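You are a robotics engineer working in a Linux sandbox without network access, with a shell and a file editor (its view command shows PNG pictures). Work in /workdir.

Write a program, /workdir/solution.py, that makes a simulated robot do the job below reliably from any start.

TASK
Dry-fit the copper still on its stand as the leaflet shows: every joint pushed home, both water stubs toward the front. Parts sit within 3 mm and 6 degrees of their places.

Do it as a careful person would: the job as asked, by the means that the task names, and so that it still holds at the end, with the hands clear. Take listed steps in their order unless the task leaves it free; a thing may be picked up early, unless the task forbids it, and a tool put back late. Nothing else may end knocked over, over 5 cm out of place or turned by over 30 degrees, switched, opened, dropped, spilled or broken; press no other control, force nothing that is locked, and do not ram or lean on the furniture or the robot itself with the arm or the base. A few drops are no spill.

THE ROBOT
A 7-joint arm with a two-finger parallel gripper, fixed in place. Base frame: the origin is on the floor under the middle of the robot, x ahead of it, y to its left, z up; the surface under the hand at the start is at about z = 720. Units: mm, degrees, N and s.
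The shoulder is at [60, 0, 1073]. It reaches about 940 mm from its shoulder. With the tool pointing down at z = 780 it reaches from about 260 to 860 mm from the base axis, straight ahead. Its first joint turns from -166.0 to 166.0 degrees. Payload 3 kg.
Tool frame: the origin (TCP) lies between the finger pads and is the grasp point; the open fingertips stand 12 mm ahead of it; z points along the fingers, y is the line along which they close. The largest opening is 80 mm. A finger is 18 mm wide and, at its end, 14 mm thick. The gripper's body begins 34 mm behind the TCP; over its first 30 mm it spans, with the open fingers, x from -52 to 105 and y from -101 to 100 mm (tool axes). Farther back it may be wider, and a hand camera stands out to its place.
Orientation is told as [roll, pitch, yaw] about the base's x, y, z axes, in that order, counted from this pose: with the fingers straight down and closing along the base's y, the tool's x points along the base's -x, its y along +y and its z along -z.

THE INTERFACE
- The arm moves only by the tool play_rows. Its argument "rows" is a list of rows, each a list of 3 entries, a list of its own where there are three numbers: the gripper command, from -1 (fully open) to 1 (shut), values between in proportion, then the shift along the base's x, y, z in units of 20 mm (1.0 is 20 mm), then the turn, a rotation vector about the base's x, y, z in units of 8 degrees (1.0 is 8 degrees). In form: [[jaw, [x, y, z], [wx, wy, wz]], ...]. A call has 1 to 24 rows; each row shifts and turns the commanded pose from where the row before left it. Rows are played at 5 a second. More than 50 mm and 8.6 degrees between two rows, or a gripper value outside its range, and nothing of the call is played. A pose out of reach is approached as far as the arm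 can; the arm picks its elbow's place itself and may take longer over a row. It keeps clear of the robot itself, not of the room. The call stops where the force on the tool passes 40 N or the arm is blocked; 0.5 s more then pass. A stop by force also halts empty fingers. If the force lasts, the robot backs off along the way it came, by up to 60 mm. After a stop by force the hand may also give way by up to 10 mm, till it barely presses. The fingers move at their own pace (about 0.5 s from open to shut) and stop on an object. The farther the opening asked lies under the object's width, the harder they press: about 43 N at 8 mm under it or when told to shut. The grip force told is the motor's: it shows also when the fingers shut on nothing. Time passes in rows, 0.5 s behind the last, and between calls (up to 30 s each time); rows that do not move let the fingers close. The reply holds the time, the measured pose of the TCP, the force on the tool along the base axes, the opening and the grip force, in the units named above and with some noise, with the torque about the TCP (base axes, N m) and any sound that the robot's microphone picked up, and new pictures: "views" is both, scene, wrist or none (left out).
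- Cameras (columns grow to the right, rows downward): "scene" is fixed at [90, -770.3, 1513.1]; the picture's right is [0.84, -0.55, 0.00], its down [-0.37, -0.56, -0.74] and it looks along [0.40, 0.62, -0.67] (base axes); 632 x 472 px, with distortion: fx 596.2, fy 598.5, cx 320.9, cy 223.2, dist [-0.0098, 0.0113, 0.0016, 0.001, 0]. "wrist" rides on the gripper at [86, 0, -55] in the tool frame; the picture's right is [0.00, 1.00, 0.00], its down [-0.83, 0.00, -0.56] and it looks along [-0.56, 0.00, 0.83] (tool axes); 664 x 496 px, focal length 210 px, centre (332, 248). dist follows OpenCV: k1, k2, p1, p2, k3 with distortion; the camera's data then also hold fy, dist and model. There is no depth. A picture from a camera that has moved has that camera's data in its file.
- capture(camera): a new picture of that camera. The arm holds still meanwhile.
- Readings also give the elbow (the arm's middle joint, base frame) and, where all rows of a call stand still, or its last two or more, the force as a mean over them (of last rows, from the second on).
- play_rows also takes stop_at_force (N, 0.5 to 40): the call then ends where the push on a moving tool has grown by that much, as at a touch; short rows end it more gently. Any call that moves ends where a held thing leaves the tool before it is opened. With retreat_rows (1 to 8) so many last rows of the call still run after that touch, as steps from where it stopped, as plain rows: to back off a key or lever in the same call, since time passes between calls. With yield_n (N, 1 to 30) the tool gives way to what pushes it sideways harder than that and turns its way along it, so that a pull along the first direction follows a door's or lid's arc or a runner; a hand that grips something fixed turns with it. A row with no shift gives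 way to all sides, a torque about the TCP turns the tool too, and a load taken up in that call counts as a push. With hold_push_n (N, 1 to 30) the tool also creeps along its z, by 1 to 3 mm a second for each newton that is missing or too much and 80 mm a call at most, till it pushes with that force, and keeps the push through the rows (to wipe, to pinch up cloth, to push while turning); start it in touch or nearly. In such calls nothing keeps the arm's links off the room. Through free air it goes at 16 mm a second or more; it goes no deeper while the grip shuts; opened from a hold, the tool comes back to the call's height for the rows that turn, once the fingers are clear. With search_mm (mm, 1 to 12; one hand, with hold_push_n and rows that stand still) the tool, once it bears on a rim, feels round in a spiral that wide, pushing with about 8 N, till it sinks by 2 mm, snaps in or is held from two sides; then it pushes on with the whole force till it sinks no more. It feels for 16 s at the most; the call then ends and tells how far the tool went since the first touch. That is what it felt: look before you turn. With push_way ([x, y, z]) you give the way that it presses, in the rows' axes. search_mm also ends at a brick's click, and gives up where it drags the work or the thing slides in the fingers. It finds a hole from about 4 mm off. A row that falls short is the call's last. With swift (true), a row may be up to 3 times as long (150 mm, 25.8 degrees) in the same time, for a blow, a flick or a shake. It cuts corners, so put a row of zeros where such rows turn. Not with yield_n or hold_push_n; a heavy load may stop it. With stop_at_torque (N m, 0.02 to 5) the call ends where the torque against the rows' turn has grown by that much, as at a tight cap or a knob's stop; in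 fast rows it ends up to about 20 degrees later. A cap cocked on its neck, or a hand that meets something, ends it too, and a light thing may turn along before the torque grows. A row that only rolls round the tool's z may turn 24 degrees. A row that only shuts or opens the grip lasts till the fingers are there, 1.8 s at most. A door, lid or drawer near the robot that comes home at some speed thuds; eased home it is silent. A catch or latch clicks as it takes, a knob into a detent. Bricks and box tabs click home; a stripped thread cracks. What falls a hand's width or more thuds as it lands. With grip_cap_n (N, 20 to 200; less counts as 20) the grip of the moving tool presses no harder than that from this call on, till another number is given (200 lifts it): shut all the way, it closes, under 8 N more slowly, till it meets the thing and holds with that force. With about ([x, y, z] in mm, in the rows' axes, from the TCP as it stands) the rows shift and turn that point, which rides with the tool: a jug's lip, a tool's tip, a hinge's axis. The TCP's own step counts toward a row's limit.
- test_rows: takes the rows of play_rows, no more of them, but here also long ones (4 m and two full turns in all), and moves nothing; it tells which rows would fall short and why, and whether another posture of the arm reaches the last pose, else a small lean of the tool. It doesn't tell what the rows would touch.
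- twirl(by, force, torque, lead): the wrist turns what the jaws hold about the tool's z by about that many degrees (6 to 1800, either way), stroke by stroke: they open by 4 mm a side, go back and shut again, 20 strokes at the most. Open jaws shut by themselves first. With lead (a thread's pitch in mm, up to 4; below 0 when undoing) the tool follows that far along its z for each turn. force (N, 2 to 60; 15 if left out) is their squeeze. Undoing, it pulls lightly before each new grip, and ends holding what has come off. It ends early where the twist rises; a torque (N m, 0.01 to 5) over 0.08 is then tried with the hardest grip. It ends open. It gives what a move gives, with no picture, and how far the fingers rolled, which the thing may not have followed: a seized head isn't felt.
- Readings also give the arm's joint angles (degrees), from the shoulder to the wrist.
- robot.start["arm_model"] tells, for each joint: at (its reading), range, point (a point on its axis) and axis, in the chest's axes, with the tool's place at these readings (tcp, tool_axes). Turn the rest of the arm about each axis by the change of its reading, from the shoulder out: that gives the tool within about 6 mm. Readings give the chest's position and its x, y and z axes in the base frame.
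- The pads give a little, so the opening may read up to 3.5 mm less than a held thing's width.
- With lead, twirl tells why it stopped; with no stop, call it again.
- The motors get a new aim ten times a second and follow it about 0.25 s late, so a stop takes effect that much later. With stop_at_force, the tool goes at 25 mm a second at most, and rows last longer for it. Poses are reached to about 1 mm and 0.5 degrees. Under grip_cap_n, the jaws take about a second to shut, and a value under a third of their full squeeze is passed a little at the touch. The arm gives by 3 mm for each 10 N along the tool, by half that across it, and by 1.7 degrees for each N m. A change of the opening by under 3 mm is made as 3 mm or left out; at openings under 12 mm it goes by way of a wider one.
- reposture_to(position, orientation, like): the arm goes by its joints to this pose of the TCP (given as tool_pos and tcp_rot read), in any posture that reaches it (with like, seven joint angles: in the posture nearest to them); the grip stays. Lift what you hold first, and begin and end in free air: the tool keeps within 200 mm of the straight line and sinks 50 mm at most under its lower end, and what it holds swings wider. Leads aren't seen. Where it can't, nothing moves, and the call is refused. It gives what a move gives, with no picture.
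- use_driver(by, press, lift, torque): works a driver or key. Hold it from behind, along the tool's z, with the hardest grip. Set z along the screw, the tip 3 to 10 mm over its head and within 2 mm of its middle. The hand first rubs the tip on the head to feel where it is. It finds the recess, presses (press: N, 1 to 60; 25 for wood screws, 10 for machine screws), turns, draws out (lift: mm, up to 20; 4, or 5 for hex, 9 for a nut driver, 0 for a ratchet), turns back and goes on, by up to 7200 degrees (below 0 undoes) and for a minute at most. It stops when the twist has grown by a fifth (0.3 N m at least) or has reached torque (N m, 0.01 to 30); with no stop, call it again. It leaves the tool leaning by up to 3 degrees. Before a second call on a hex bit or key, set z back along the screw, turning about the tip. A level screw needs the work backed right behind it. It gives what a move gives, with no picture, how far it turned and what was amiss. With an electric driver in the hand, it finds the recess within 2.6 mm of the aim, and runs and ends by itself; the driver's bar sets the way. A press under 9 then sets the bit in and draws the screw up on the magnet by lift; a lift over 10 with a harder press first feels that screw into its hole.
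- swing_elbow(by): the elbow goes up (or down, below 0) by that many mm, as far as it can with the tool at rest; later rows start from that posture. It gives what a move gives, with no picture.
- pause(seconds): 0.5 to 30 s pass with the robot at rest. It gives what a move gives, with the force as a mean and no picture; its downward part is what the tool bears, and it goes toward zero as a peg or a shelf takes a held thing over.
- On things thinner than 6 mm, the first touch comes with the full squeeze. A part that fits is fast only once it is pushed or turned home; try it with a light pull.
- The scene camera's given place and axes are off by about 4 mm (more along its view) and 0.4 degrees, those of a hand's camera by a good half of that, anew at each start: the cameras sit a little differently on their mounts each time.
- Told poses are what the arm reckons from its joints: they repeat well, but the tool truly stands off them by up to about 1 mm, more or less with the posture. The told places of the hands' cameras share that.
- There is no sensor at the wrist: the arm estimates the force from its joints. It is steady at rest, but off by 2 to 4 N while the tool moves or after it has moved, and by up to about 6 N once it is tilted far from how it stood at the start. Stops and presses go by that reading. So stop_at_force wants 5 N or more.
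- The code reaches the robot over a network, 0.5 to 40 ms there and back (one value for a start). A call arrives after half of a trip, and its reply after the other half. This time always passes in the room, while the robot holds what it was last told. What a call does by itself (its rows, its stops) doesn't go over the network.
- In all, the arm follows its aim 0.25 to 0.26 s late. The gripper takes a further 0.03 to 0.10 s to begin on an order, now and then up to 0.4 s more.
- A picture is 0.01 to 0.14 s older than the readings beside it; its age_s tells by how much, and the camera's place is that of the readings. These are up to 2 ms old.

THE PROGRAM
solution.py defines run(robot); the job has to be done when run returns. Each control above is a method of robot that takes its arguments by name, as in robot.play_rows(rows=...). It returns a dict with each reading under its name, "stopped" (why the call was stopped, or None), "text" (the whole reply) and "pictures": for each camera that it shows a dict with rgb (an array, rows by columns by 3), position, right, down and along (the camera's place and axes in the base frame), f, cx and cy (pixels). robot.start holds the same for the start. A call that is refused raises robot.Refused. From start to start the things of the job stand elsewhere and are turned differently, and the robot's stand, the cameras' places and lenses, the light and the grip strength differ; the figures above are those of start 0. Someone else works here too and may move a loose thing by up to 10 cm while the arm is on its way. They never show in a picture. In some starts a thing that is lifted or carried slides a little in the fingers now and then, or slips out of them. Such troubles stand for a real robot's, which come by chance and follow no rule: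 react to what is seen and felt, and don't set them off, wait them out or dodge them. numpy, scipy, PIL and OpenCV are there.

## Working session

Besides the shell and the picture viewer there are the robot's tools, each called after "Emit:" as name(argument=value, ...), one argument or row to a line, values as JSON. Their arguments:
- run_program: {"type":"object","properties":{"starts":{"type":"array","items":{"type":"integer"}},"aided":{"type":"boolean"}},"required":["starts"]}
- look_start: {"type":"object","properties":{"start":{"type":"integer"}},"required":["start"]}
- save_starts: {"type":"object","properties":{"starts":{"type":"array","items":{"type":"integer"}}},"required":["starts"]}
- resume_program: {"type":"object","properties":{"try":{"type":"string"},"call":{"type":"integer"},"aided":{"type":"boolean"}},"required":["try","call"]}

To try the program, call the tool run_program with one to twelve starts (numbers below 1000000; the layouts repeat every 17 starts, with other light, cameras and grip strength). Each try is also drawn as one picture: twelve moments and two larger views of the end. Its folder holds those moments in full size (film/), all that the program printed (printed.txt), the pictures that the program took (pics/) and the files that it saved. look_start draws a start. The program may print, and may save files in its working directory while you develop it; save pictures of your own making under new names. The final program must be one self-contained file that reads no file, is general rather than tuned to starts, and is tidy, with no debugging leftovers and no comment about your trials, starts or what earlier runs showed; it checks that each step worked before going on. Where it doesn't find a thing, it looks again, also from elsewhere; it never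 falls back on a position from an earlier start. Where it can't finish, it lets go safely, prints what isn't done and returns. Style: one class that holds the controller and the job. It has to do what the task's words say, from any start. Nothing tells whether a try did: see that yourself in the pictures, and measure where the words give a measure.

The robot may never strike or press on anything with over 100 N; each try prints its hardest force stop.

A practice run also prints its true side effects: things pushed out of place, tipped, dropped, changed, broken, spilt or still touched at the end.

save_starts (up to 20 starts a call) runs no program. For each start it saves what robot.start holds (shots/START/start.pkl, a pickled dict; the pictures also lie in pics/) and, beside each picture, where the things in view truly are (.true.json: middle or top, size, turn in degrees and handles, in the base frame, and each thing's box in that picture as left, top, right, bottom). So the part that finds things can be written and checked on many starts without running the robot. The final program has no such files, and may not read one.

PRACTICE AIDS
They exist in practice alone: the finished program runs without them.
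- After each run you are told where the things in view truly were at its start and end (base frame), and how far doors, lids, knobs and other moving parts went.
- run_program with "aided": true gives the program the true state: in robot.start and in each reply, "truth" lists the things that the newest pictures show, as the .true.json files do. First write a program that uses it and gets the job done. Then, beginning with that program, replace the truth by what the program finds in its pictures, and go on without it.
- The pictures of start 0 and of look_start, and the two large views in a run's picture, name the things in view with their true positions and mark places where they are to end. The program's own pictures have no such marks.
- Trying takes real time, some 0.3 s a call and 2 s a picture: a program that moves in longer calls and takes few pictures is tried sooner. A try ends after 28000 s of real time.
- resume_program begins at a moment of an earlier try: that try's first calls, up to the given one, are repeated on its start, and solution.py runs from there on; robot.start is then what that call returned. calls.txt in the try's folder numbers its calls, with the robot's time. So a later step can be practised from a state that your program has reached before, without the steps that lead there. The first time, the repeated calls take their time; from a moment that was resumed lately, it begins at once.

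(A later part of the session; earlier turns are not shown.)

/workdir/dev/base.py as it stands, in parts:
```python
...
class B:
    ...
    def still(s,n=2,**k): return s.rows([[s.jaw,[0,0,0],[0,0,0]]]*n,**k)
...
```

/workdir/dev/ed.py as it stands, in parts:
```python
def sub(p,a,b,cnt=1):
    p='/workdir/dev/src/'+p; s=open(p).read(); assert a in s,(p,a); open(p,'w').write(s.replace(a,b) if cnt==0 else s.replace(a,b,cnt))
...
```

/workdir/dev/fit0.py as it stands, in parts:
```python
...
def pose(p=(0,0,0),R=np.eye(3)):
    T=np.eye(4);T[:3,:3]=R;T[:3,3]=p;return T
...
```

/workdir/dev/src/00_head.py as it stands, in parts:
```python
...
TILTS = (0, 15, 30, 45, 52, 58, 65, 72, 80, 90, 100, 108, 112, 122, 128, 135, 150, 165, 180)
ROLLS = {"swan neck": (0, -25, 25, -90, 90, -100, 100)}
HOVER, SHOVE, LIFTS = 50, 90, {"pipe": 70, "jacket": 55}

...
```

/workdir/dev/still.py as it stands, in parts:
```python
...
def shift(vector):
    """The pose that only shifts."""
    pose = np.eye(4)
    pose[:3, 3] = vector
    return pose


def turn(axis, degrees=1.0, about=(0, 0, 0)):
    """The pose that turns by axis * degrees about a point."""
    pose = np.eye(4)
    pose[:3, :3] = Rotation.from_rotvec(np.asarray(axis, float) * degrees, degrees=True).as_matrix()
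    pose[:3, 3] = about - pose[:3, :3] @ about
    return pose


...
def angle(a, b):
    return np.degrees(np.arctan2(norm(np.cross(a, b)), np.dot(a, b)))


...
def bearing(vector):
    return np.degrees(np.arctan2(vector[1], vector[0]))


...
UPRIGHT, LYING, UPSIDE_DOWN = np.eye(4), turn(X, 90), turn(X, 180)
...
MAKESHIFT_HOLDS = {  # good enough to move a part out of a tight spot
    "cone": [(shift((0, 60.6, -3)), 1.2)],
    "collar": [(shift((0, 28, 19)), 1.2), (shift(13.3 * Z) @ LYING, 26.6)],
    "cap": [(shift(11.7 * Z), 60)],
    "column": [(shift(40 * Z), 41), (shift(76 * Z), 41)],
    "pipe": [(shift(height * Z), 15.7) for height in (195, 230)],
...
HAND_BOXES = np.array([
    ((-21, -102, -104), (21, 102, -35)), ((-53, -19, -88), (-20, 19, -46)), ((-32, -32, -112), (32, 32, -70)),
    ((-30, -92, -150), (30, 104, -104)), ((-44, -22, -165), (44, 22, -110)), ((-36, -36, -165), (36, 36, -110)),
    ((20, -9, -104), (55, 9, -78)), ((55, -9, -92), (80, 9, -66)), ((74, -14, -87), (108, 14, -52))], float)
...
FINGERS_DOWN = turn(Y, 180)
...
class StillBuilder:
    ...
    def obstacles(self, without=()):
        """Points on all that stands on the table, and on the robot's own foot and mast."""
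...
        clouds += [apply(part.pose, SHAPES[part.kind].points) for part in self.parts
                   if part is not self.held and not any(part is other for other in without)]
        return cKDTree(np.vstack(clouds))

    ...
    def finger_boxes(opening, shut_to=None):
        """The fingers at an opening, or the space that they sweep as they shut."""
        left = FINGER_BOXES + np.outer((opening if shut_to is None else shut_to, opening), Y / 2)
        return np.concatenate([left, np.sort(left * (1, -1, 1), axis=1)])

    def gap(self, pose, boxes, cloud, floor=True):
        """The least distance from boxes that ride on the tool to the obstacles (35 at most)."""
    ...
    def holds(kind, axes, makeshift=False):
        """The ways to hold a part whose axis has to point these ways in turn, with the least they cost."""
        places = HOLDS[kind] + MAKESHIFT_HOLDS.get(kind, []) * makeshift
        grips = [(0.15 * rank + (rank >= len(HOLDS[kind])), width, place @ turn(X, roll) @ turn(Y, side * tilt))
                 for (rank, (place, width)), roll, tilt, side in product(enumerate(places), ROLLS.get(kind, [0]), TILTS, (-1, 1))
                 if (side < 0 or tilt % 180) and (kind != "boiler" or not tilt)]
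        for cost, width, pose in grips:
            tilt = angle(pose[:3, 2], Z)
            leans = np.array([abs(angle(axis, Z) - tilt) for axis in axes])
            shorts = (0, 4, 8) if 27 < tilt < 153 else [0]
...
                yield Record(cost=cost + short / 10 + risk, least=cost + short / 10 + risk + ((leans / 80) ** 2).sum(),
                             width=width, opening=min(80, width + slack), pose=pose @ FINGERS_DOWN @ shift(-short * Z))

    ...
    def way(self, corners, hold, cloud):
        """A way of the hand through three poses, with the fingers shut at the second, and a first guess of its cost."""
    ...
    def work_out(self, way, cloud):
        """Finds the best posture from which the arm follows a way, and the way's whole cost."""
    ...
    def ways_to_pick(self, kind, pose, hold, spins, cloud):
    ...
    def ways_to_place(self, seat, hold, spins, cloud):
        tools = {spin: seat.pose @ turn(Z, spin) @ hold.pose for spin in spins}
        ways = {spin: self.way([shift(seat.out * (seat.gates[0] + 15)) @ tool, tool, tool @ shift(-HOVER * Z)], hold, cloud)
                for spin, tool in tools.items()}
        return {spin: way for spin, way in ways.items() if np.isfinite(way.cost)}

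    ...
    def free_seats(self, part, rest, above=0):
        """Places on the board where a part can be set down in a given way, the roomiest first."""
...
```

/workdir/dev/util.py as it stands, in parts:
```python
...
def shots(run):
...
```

```bash
cd /workdir && cat > /tmp/p.py <<'E'
import sys; sys.path.insert(0,'/workdir/dev')
from util import *
import still
b,at,S=shots('025_start144')
n=[i for i,s in enumerate(S) if len(pickle.loads(s['state'])['fitted'])==13 and 12 in pickle.loads(s['state'])['done']][0]
at(n)
part=[p for p in b.parts if p.kind=='swan neck'][0]
part.pose=b.free_seats(part,turn(X,100))[0].pose
print(inv(b.kit)@part.pose)
cloud=b.obstacles(without=[part])
for z in (6,4,2):
  still.MAKESHIFT_HOLDS['swan neck']=[(shift((75,0,z))@turn(Z,90),18.2)]
  for hold in sorted(b.holds('swan neck',(part.pose[:3,2],Z),True),key=lambda h:h.least):
    if hold.width!=18.2 or angle(hold.pose[:3,2],-Z)>75 or abs(hold.pose[0,2])>.01: continue
    picks=b.ways_to_pick('swan neck',part.pose,hold,(0,180),cloud)
    if picks:
        out=[]
        for above in (0,4,6,8,10):
            seat=b.free_seats(part,UPRIGHT,above)[0]
            places=b.ways_to_place(seat,hold,(0,180),cloud)
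            for w in [*picks.values(),*places.values()]: b.work_out(w,cloud)
            out.append(round(float(min([v.cost for v in places.values()],default=99)),1))
        print(z,round(hold.least,2),hold.opening,hold.pose[:3,3],round(angle(hold.pose[:3,2],-Z)),{k:round(float(v.cost),1) for k,v in picks.items()},out)
E
python3 /tmp/p.py | head -60
```

```text
[[   0.      0.17    0.98 -347.8 ]
 [   1.     -0.     -0.    -80.  ]
 [  -0.      0.98   -0.17   13.57]
 [   0.      0.      0.      1.  ]]
6 2.78 40.2 [75.   -3.8   7.24] 72 {180: 6.3} [99.0, 99.0, 99.0, 99.0, 99.0]
6 2.78 40.2 [75.    3.8   7.24] 72 {0: 7.2} [99.0, 99.0, 99.0, 99.0, 99.0]
6 3.1 40.2 [75.   -7.25  9.38] 65 {180: 1.3} [99.0, 99.0, 99.0, 99.0, 99.0]
6 3.18 40.2 [75.   -7.61  8.47] 72 {180: 0.8} [99.0, 99.0, 99.0, 99.0, 99.0]
6 3.18 40.2 [75.    7.61  8.47] 72 {0: 1.1} [99.0, 99.0, 99.0, 99.0, 99.0]
6 7.78 26.2 [75.   -3.8   7.24] 72 {180: 6.3} [99.0, 99.0, 99.0, 99.0, 99.0]
6 7.78 26.2 [75.    3.8   7.24] 72 {0: 7.2} [99.0, 99.0, 99.0, 99.0, 99.0]
6 8.1 26.2 [75.   -7.25  9.38] 65 {180: 1.3} [99.0, 99.0, 99.0, 99.0, 99.0]
6 8.18 26.2 [75.   -7.61  8.47] 72 {180: 0.8} [99.0, 99.0, 99.0, 99.0, 99.0]
6 8.18 26.2 [75.    7.61  8.47] 72 {0: 1.1} [99.0, 99.0, 99.0, 99.0, 99.0]
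4 2.7 40.2 [75.   -3.63  5.69] 65 {180: 6.7} [99.0, 99.0, 99.0, 99.0, 99.0]
4 2.78 40.2 [75.   -3.8   5.24] 72 {180: 2.0} [99.0, 99.0, 99.0, 99.0, 99.0]
4 2.78 40.2 [75.    3.8   5.24] 72 {0: 2.8} [99.0, 99.0, 99.0, 99.0, 99.0]
4 3.1 40.2 [75.   -7.25  7.38] 65 {180: 1.2} [99.0, 99.0, 99.0, 99.0, 99.0]
4 3.18 40.2 [75.   -7.61  6.47] 72 {180: 0.7} [99.0, 99.0, 99.0, 99.0, 99.0]
4 3.18 40.2 [75.    7.61  6.47] 72 {0: 1.0} [99.0, 99.0, 99.0, 99.0, 99.0]
4 7.7 26.2 [75.   -3.63  5.69] 65 {180: 6.7} [99.0, 99.0, 99.0, 99.0, 99.0]
4 7.78 26.2 [75.   -3.8   5.24] 72 {180: 2.0} [99.0, 99.0, 99.0, 99.0, 99.0]
4 7.78 26.2 [75.    3.8   5.24] 72 {0: 2.8} [99.0, 99.0, 99.0, 99.0, 99.0]
4 8.1 26.2 [75.   -7.25  7.38] 65 {180: 1.2} [99.0, 99.0, 99.0, 99.0, 99.0]
4 8.18 26.2 [75.   -7.61  6.47] 72 {180: 0.7} [99.0, 99.0, 99.0, 99.0, 99.0]
4 8.18 26.2 [75.    7.61  6.47] 72 {0: 1.0} [99.0, 99.0, 99.0, 99.0, 99.0]
2 2.65 40.2 [75.   -3.39  4.12] 58 {180: 7.2} [99.0, 99.0, 99.0, 99.0, 99.0]
2 2.7 40.2 [75.   -3.63  3.69] 65 {180: 2.4} [99.0, 99.0, 99.0, 99.0, 99.0]
2 2.78 40.2 [75.   -3.8   3.24] 72 {180: 1.7} [99.0, 99.0, 99.0, 99.0, 99.0]
2 2.78 40.2 [75.    3.8   3.24] 72 {0: 2.5} [99.0, 99.0, 99.0, 99.0, 99.0]
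2 3.05 40.2 [75.   -6.78  6.24] 58 {180: 1.5} [99.0, 99.0, 99.0, 99.0, 99.0]
2 3.1 40.2 [75.   -7.25  5.38] 65 {180: 1.1} [99.0, 99.0, 99.0, 99.0, 99.0]
2 3.18 40.2 [75.   -7.61  4.47] 72 {180: 0.7} [99.0, 99.0, 99.0, 99.0, 99.0]
2 3.18 40.2 [75.    7.61  4.47] 72 {0: 1.0} [99.0, 99.0, 99.0, 99.0, 99.0]
2 7.65 26.2 [75.   -3.39  4.12] 58 {180: 7.2} [99.0, 99.0, 99.0, 99.0, 99.0]
2 7.7 26.2 [75.   -3.63  3.69] 65 {180: 2.4} [99.0, 99.0, 99.0, 99.0, 99.0]
2 7.78 26.2 [75.   -3.8   3.24] 72 {180: 1.7} [99.0, 99.0, 99.0, 99.0, 99.0]
2 7.78 26.2 [75.    3.8   3.24] 72 {0: 2.5} [99.0, 99.0, 99.0, 99.0, 99.0]
2 8.05 26.2 [75.   -6.78  6.24] 58 {180: 1.5} [99.0, 99.0, 99.0, 99.0, 99.0]
2 8.1 26.2 [75.   -7.25  5.38] 65 {180: 1.1} [99.0, 99.0, 99.0, 99.0, 99.0]
2 8.18 26.2 [75.   -7.61  4.47] 72 {180: 0.7} [99.0, 99.0, 99.0, 99.0, 99.0]
2 8.18 26.2 [75.    7.61  4.47] 72 {0: 1.0} [99.0, 99.0, 99.0, 99.0, 99.0]
```

```bash
cd /workdir && cat > /tmp/p.py <<'E'
import sys; sys.path.insert(0,'/workdir/dev')
from util import *
import still
b,at,S=shots('025_start144')
n=[i for i,s in enumerate(S) if len(pickle.loads(s['state'])['fitted'])==13 and 12 in pickle.loads(s['state'])['done']][0]
at(n)
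part=[p for p in b.parts if p.kind=='swan neck'][0]
part.pose=b.free_seats(part,turn(X,100))[0].pose
cloud=b.obstacles(without=[part])
for z,tilt in ((6,65),(4,65),(2,58)):
    hold=Record(width=18.2,opening=40,pose=shift((75,0,z))@turn(Z,90)@turn(Y,tilt)@FINGERS_DOWN@shift(-8*Z))
    for above in (6,8):
      for seat in b.free_seats(part,UPRIGHT,above)[:12]:
        o=[]
        for spin in (0,180):
            tool=seat.pose@turn(Z,spin)@hold.pose
            w=b.way([shift(40*Z)@tool,tool,tool@shift(-50*Z)],hold,cloud); c=w.cost; b.work_out(w,cloud)
            o.append((round(b.gap(tool,HAND_BOXES,cloud)),round(float(b.gap(tool,b.finger_boxes(40),cloud)),1),round(float(c),1),round(float(w.cost),1)))
        L=inv(b.kit)@seat.pose
        print(z,tilt,above,L[:2,3],round(bearing(L[:3,0])),o)
E
python3 /tmp/p.py | head -80
```

```text
6 65 6 [-325.  -80.] -135 [(-1, 2.2, inf, inf), (-1, 2.2, inf, inf)]
6 65 6 [-275.    0.] 45 [(-1, 2.2, inf, inf), (-1, 2.2, inf, inf)]
6 65 6 [-325.  -80.] -90 [(-2, 2.2, inf, inf), (-1, 2.2, inf, inf)]
6 65 6 [-325.  -40.] 45 [(-1, 2.2, inf, inf), (-1, 2.2, inf, inf)]
6 65 6 [-325.  -40.] -135 [(-1, 2.2, inf, inf), (-1, 2.2, inf, inf)]
6 65 6 [-275.    0.] 0 [(-3, 2.2, inf, inf), (-1, 2.2, inf, inf)]
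6 65 6 [-375.  -80.] 90 [(-1, 2.2, inf, inf), (-1, 2.2, inf, inf)]
6 65 6 [-325.  -80.] 45 [(-1, 2.2, inf, inf), (-1, 2.2, inf, inf)]
6 65 6 [-325.  -80.] 90 [(-1, 2.2, inf, inf), (-2, 2.2, inf, inf)]
6 65 6 [-275.    0.] -135 [(-1, 2.2, inf, inf), (-1, 2.2, inf, inf)]
6 65 6 [-275.  -40.] -135 [(-1, 2.2, inf, inf), (-1, 2.2, inf, inf)]
6 65 6 [-375.  -80.] -90 [(-1, 2.2, inf, inf), (-1, 2.2, inf, inf)]
6 65 8 [-325.  -80.] -135 [(-1, 4.2, inf, inf), (-1, 4.2, inf, inf)]
6 65 8 [-275.    0.] 45 [(-1, 4.2, inf, inf), (-1, 4.2, inf, inf)]
6 65 8 [-325.  -80.] -90 [(-2, 4.2, inf, inf), (-1, 4.2, inf, inf)]
6 65 8 [-325.  -40.] 45 [(-1, 4.2, inf, inf), (-1, 4.2, inf, inf)]
6 65 8 [-325.  -40.] -135 [(-1, 4.2, inf, inf), (-1, 4.2, inf, inf)]
6 65 8 [-275.    0.] 0 [(-3, 4.2, inf, inf), (-1, 4.2, inf, inf)]
6 65 8 [-375.  -80.] 90 [(1, 4.2, inf, inf), (-1, 4.2, inf, inf)]
6 65 8 [-275.  -40.] -135 [(-1, 4.2, inf, inf), (-1, 4.2, inf, inf)]
6 65 8 [-325.  -80.] 45 [(-1, 4.2, inf, inf), (-1, 4.2, inf, inf)]
6 65 8 [-325.  -80.] 90 [(-1, 4.2, inf, inf), (-2, 4.2, inf, inf)]
6 65 8 [-275.    0.] -135 [(-1, 4.2, inf, inf), (-1, 4.2, inf, inf)]
6 65 8 [-375.  -80.] -90 [(-1, 4.2, inf, inf), (1, 4.2, inf, inf)]
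4 65 6 [-325.  -80.] -135 [(-3, 0.2, inf, inf), (-3, 0.2, inf, inf)]
4 65 6 [-275.    0.] 45 [(-3, 0.2, inf, inf), (-3, 0.2, inf, inf)]
4 65 6 [-325.  -80.] -90 [(-3, 0.2, inf, inf), (-3, 0.2, inf, inf)]
4 65 6 [-325.  -40.] 45 [(-3, 0.2, inf, inf), (-3, 0.2, inf, inf)]
4 65 6 [-325.  -40.] -135 [(-3, 0.2, inf, inf), (-3, 0.2, inf, inf)]
4 65 6 [-275.    0.] 0 [(-3, 0.2, inf, inf), (-3, 0.2, inf, inf)]
4 65 6 [-375.  -80.] 90 [(-3, 0.2, inf, inf), (-3, 0.2, inf, inf)]
4 65 6 [-325.  -80.] 45 [(-3, 0.2, inf, inf), (-3, 0.2, inf, inf)]
4 65 6 [-325.  -80.] 90 [(-3, 0.2, inf, inf), (-3, 0.2, inf, inf)]
4 65 6 [-275.    0.] -135 [(-3, 0.2, inf, inf), (-3, 0.2, inf, inf)]
4 65 6 [-275.  -40.] -135 [(-3, 0.2, inf, inf), (-3, 0.2, inf, inf)]
4 65 6 [-375.  -80.] -90 [(-3, 0.2, inf, inf), (-3, 0.2, inf, inf)]
4 65 8 [-325.  -80.] -135 [(-1, 2.2, inf, inf), (-1, 2.2, inf, inf)]
4 65 8 [-275.    0.] 45 [(-1, 2.2, inf, inf), (-1, 2.2, inf, inf)]
4 65 8 [-325.  -80.] -90 [(-2, 2.2, inf, inf), (-1, 2.2, inf, inf)]
4 65 8 [-325.  -40.] 45 [(-1, 2.2, inf, inf), (-1, 2.2, inf, inf)]
4 65 8 [-325.  -40.] -135 [(-1, 2.2, inf, inf), (-1, 2.2, inf, inf)]
4 65 8 [-275.    0.] 0 [(-3, 2.2, inf, inf), (-1, 2.2, inf, inf)]
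4 65 8 [-375.  -80.] 90 [(-1, 2.2, inf, inf), (-1, 2.2, inf, inf)]
4 65 8 [-275.  -40.] -135 [(-1, 2.2, inf, inf), (-1, 2.2, inf, inf)]
4 65 8 [-325.  -80.] 45 [(-1, 2.2, inf, inf), (-1, 2.2, inf, inf)]
4 65 8 [-325.  -80.] 90 [(-1, 2.2, inf, inf), (-2, 2.2, inf, inf)]
4 65 8 [-275.    0.] -135 [(-1, 2.2, inf, inf), (-1, 2.2, inf, inf)]
4 65 8 [-375.  -80.] -90 [(-1, 2.2, inf, inf), (-1, 2.2, inf, inf)]
2 58 6 [-325.  -80.] -135 [(-4, -1.8, inf, inf), (-4, -1.8, inf, inf)]
2 58 6 [-275.    0.] 45 [(-4, -1.8, inf, inf), (-4, -1.8, inf, inf)]
2 58 6 [-325.  -80.] -90 [(-4, -1.8, inf, inf), (-4, -1.8, inf, inf)]
2 58 6 [-325.  -40.] 45 [(-4, -1.8, inf, inf), (-4, -1.8, inf, inf)]
2 58 6 [-325.  -40.] -135 [(-4, -1.8, inf, inf), (-4, -1.8, inf, inf)]
2 58 6 [-275.    0.] 0 [(-5, -1.8, inf, inf), (-4, -1.8, inf, inf)]
2 58 6 [-375.  -80.] 90 [(4, -1.8, inf, inf), (-4, -1.8, inf, inf)]
2 58 6 [-325.  -80.] 45 [(-4, -1.8, inf, inf), (-4, -1.8, inf, inf)]
2 58 6 [-325.  -80.] 90 [(-4, -1.8, inf, inf), (-4, -1.8, inf, inf)]
2 58 6 [-275.    0.] -135 [(-4, -1.8, inf, inf), (-4, -1.8, inf, inf)]
2 58 6 [-275.  -40.] -135 [(-4, -1.8, inf, inf), (-4, -1.8, inf, inf)]
2 58 6 [-375.  -80.] -90 [(-4, -1.8, inf, inf), (4, -1.8, inf, inf)]
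2 58 8 [-325.  -80.] -135 [(-6, 0.2, inf, inf), (-6, 0.2, inf, inf)]
2 58 8 [-275.    0.] 45 [(-6, 0.2, inf, inf), (-6, 0.2, inf, inf)]
2 58 8 [-325.  -80.] -90 [(-6, 0.2, inf, inf), (-6, 0.2, inf, inf)]
2 58 8 [-325.  -40.] 45 [(-6, 0.2, inf, inf), (-6, 0.2, inf, inf)]
2 58 8 [-325.  -40.] -135 [(-6, 0.2, inf, inf), (-6, 0.2, inf, inf)]
2 58 8 [-275.    0.] 0 [(-6, 0.2, inf, inf), (-6, 0.2, inf, inf)]
2 58 8 [-375.  -80.] 90 [(6, 0.2, inf, inf), (-6, 0.2, inf, inf)]
2 58 8 [-275.  -40.] -135 [(-6, 0.2, inf, inf), (-6, 0.2, inf, inf)]
2 58 8 [-325.  -80.] 45 [(-6, 0.2, inf, inf), (-6, 0.2, inf, inf)]
2 58 8 [-325.  -80.] 90 [(-6, 0.2, inf, inf), (-6, 0.2, inf, inf)]
2 58 8 [-275.    0.] -135 [(-6, 0.2, inf, inf), (-6, 0.2, inf, inf)]
2 58 8 [-375.  -80.] -90 [(-6, 0.2, inf, inf), (6, 0.2, inf, inf)]
```

```bash
cd /workdir && cat > /tmp/p.py <<'E'
import sys; sys.path.insert(0,'/workdir/dev')
from util import *
import still
for run in ('025_start144','025_start148','025_start142','020_start119' if 0 else '019_start119','025_start146'):
  b,at,S=shots(run)
  st=[pickle.loads(s['state']) for s in S]
  n=[i for i,s in enumerate(st) if len(s['fitted'])==13 and 12 in s['done']]
  if not n: continue
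  at(n[0]); print(run,b.kit[:2,3])
  part=[p for p in b.parts if p.kind=='swan neck'][0]
  part.pose=b.free_seats(part,turn(X,100))[0].pose
  cloud=b.obstacles(without=[part]); seat=b.seat(13)
  for x,roll,tilt in product((0,25),(90,100),(0,15,-15,30,-30)):
    hold=Record(width=15.6,opening=37.6,pose=shift((x,0,27.1))@turn(X,roll)@turn(Y,tilt)@FINGERS_DOWN@shift(-8*Z))
    o=[]
    for flip in (0,180):
      hold.pose=hold.pose@turn(Z,flip)
      for spin in (0,180):
            tool=seat.pose@turn(Z,spin)@hold.pose
            w=b.way([shift(28*Z)@tool,tool,tool@shift(-50*Z)],hold,cloud); c=w.cost; b.work_out(w,cloud)
            o.append(('F' if tool[:3,2]@b.kit[:3,1]>0 else 'B',round(float(c),1),round(float(w.cost),1)))
    if any(np.isfinite(k[2]) for k in o): print(x,roll,tilt,o)
E
python3 /tmp/p.py | head -80
```

```text
025_start144 [499.92   5.18]
0 90 30 [('F', 3.4, inf), ('B', 2.0, 3.0), ('F', 3.4, inf), ('B', 1.5, 2.4)]
0 100 -30 [('F', 2.3, inf), ('B', 1.9, inf), ('F', 2.9, inf), ('B', 2.9, 4.5)]
025_start148 [499.68  55.48]
0 90 -30 [('F', 1.5, inf), ('B', 1.5, 2.2), ('F', 2.0, inf), ('B', 2.0, inf)]
0 100 -30 [('F', 2.2, inf), ('B', 1.9, 2.7), ('F', 2.9, inf), ('B', 2.9, 4.9)]
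25 100 -30 [('F', inf, inf), ('B', inf, inf), ('F', 1.5, inf), ('B', 1.5, 3.5)]
025_start142 [501.06   5.18]
0 90 30 [('F', 3.1, inf), ('B', 2.0, inf), ('F', 3.1, inf), ('B', 1.5, 2.4)]
0 90 -30 [('F', 1.5, inf), ('B', 1.5, inf), ('F', 2.0, inf), ('B', 1.8, 3.9)]
0 100 -30 [('F', 2.3, inf), ('B', 1.8, inf), ('F', 2.9, inf), ('B', 2.6, 4.3)]
25 90 -30 [('F', inf, inf), ('B', inf, inf), ('F', 1.3, inf), ('B', 1.3, 3.3)]
25 100 -30 [('F', inf, inf), ('B', inf, inf), ('F', 1.5, inf), ('B', 1.5, 3.5)]
025_start146 [385.21 392.16]
0 90 -15 [('F', 1.3, 2.2), ('B', 1.3, inf), ('F', 1.3, 2.8), ('B', 1.3, inf)]
0 90 30 [('F', 3.4, 4.4), ('B', 2.0, inf), ('F', 3.4, inf), ('B', 1.5, inf)]
0 90 -30 [('F', 1.5, 2.1), ('B', 1.5, inf), ('F', 2.0, 2.7), ('B', 2.0, inf)]
0 100 -30 [('F', 2.1, 2.7), ('B', 1.9, inf), ('F', 2.9, 3.7), ('B', 2.8, inf)]
25 90 -30 [('F', inf, inf), ('B', inf, inf), ('F', 1.3, 2.0), ('B', 1.3, inf)]
25 100 -30 [('F', inf, inf), ('B', inf, inf), ('F', 1.5, 2.4), ('B', 1.5, 3.5)]
```

```bash
cd /workdir && cat > /tmp/e.py <<'E'
import sys; sys.path.insert(0,'/workdir/dev')
from ed import *
sub('40_plan.py','shorts = (0, 4, 8) if 27 < tilt < 153 else [0]','shorts = SHORTS.get(kind, (0, 4, 8)) if 27 < tilt < 153 else [0]')
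sub('00_head.py','ROLLS = {"swan neck": (0, -25, 25, -90, 90, -100, 100)}','ROLLS = {"swan neck": (0, -25, 25, -90, 90, -100, 100)}\nSHORTS = {"swan neck": (0, 4, 8, 10)}  # how far the TCP may stay back from the place of a hold')
E
python3 /tmp/e.py; cat dev/src/*.py > dev/still.py; cd dev; sed -i "s/^runs=.*/runs=['025_start144','025_start148','025_start142','025_start146','025_start143','025_start150']/" ev_drop.py; (timeout 570 python3 ev_drop.py 12 13 )
```

```text
   swan neck 142 [74. 10.] tilt 100 yaw 173 ['no shove'] 117
swan neck ok 11 of 12 direct 6 time 475
```

```bash
cd /workdir; python3 -c "import black" ; python3 -c "import pyflakes"; python3 -c "import pycodestyle"; cd dev/src; grep -nv '#D$' *.py | awk -F: '{l=$0; sub(/^[^:]*:[^:]*:/,"",l); if (length(l)>120) print length(l) " " $0}'
```

```text
123 00_head.py:205:PINS = shape(*[lathe([(5, 10), (5, 14), (2, 21.5)], smooth=(0, 1), frame=shift(BOILER_AT) @ turn(Z, way) @ shift(65.4 * X))
124 00_head.py:208:               for x, y, radius, height in ((215, 70, 19, 14), (-215, -120, 20, 12), (290, -10, 10, 16), (370, -5, 6.5, 12),
121 00_head.py:209:                                            (210, -10, 7, 14), (295, 75, 6.5, 50), (370, 75, 9.5, 30), (-75, -140, 7, 8),
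123 00_head.py:222:FACING = {BOILER: 3.5, LOWER_TEE: 12, UPPER_TEE: 12, LOWER_STUB: 3.5, UPPER_STUB: 3.5}  # how far each may be off the front
123 00_head.py:261:FINGER_BOXES = np.array([((-9, 0, -9), (9, 14, 12)), ((-10, 6, -20), (10, 22, -9)), ((-11, 9, -36), (11, 27, -20))], float)
122 10_arm.py:96:        clouds = [FOOT_AND_MAST + self.shoulder, self.clutter] + ([] if self.kit is None else [apply(self.kit, FITTINGS)])
122 10_arm.py:189:        """What a way costs: its length and, with a part in the hand, its height and its reach toward the table's edge."""
128 20_see.py:44:        return np.any([self.behind_boxes(points, eye, boxes, 0.8)] + [self.behind(*held, points, eye) for held in view.held], 0)
122 20_see.py:115:        points, tangents, outward, polarity = self.outline(body, pose, eye, max(1.5, 3 * norm(eye - middle) / view.focus))
122 20_see.py:143:        return Record(points=points, pixels=pixels, polarity=polarity, place=place, weight=weight, view=view, share=share,
127 35_parts.py:30:                self.tones[level] = np.median(np.vstack([hue[near & (ground == level)] for hue, ground, near, _ in layers]), 0)
130 35_parts.py:38:            maps.append(np.float32(np.dstack([np.log(np.dstack([copper, cloth, paper]) + 0.15), 0 * free + 1]) * free[..., None]))
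124 35_parts.py:49:                sheet += cv2.warpPerspective(colours, plane, SPACE_CELLS[:2], flags=cv2.INTER_LINEAR | cv2.WARP_INVERSE_MAP)
121 35_parts.py:59:            cells = np.rint(points[(points[:, 2] > points[:, 2].min() + (weight < 0) * 8) & (points[:, 2] < 125)] / CELL)
123 35_parts.py:60:            at = np.ravel_multi_index(places.T, copper.shape)[:, None] + np.int32(cells @ copper.strides / copper.itemsize)
127 35_parts.py:77:            scores = self.likeness(copper, kind, pose, np.c_[spots, np.int32(np.rint((local[:, 2] - SPACE_CORNER[2]) / CELL))])
124 35_parts.py:85:            if len(rivals) < (4 if kind == "tee" else 2) and all(norm(difference(pose, other)[1]) > 35 for other in rivals):
129 35_parts.py:134:            fitted, quality = self.fit(body, start, views, (8, 8, 8, 20, 20, 20), shift(middle), (4, 2.2, 1.4, 0.9, 0.6), others)
129 40_plan.py:20:                 for (rank, (place, width)), roll, tilt, side in product(enumerate(places), ROLLS.get(kind, [0]), TILTS, (-1, 1))
131 40_plan.py:26:            for short, (slack, risk) in product(shorts, ((22, 0), (8, 5))) if leans.max() < (101 if kind in ROLLS else 95) else ():
129 40_plan.py:62:                    cost = crowding + 0.4 * max(map(self.awkwardness, passed)) + 3 * max(0, 1 - room / 40) ** 2 + 4 * (room < 10)
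124 40_plan.py:85:        ways = {spin: self.way([shift(seat.out * (seat.gates[0] + 15)) @ tool, tool, tool @ shift(-HOVER * Z)], hold, cloud)
128 40_plan.py:92:        for least, a, b in sorted((picks[a].cost + places[b].cost + surcharge(b - a), a, b) for a, b in product(picks, places)):
127 50_handle.py:35:            self.fit_placed(part, start, views) if part.placed else self.fit_resting(kind, start, views, others, CLOSE_BLURS)))
126 50_handle.py:50:            dots = cv2.GaussianBlur(abs(cv2.GaussianBlur(light, (0, 0), 0.9) - cv2.GaussianBlur(light, (0, 0), 2)), (0, 0), 1)
123 50_handle.py:177:        self.glide(*[shift(lift * Z) @ between(start, goal, share) @ inv(part.in_hand) for share in np.linspace(0, 1, 12)],
121 50_handle.py:242:        if not self.has_room([shift(far * seat.out) @ tool for far in (seat.gates[0], 2)], part.width, self.obstacles()):
127 50_handle.py:257:                trial = turn(np.degrees(np.cross(aside, out)) / pivot, about=apply(tool @ self.held.in_hand, pivot * Z)) @ tool
124 50_handle.py:292:                    tool, seat.out, gate, HOPS[:19], guess * min(1, 2.2 / norm(guess)), 51 if seat.keyed else None) is None:
128 50_handle.py:375:        goal = seat.pose if seat.keyed or index == BOILER else seat.pose @ turn(Z, bearing((inv(seat.pose) @ part.pose)[:3, 0]))
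122 60_job.py:30:        kit, quality = self.fit(SOCKET, self.kit, views + close, (5, 5, 5, 0.02, 0.02, 0.02), self.kit @ shift(SOCKET_AT),
124 60_job.py:55:        kit, quality = self.fit(STAND, self.kit, views, (10, 10, 0.1, 0.02, 0.02, 2), None, CLOSE_BLURS, self.scenery()[1:])
128 60_job.py:93:            pose = shift(riser - step.gates[0] * Z) @ turn(Z, bearing(apply(self.kit, SOCKET_AT) - riser)) @ shift(SWAN_ENDS[1])
127 60_job.py:97:        return Record(index=index, kind=step.kind, bases=bases, pose=pose, out=out, gates=step.gates, keyed=step.kind == "tee")
129 60_job.py:120:        standing = [] if seat.kind == "pipe" or abs(seat.pose[2, 2]) < 0.5 else [UPRIGHT if seat.pose[2, 2] > 0 else UPSIDE_DOWN]
131 60_job.py:152:        starts = [(home, False, 0.02), (shift(rim * seat.out) @ home, False, 0.05), (shift(rim / 2 * seat.out) @ home, True, 0.07)]Traceback (most recent call last):
  File "<string>", line 1, in <module>
    import black
ModuleNotFoundError: No module named 'black'
Traceback (most recent call last):
  File "<string>", line 1, in <module>
    import pyflakes
ModuleNotFoundError: No module named 'pyflakes'
Traceback (most recent call last):
  File "<string>", line 1, in <module>
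    import pycodestyle
ModuleNotFoundError: No module named 'pycodestyle'
```

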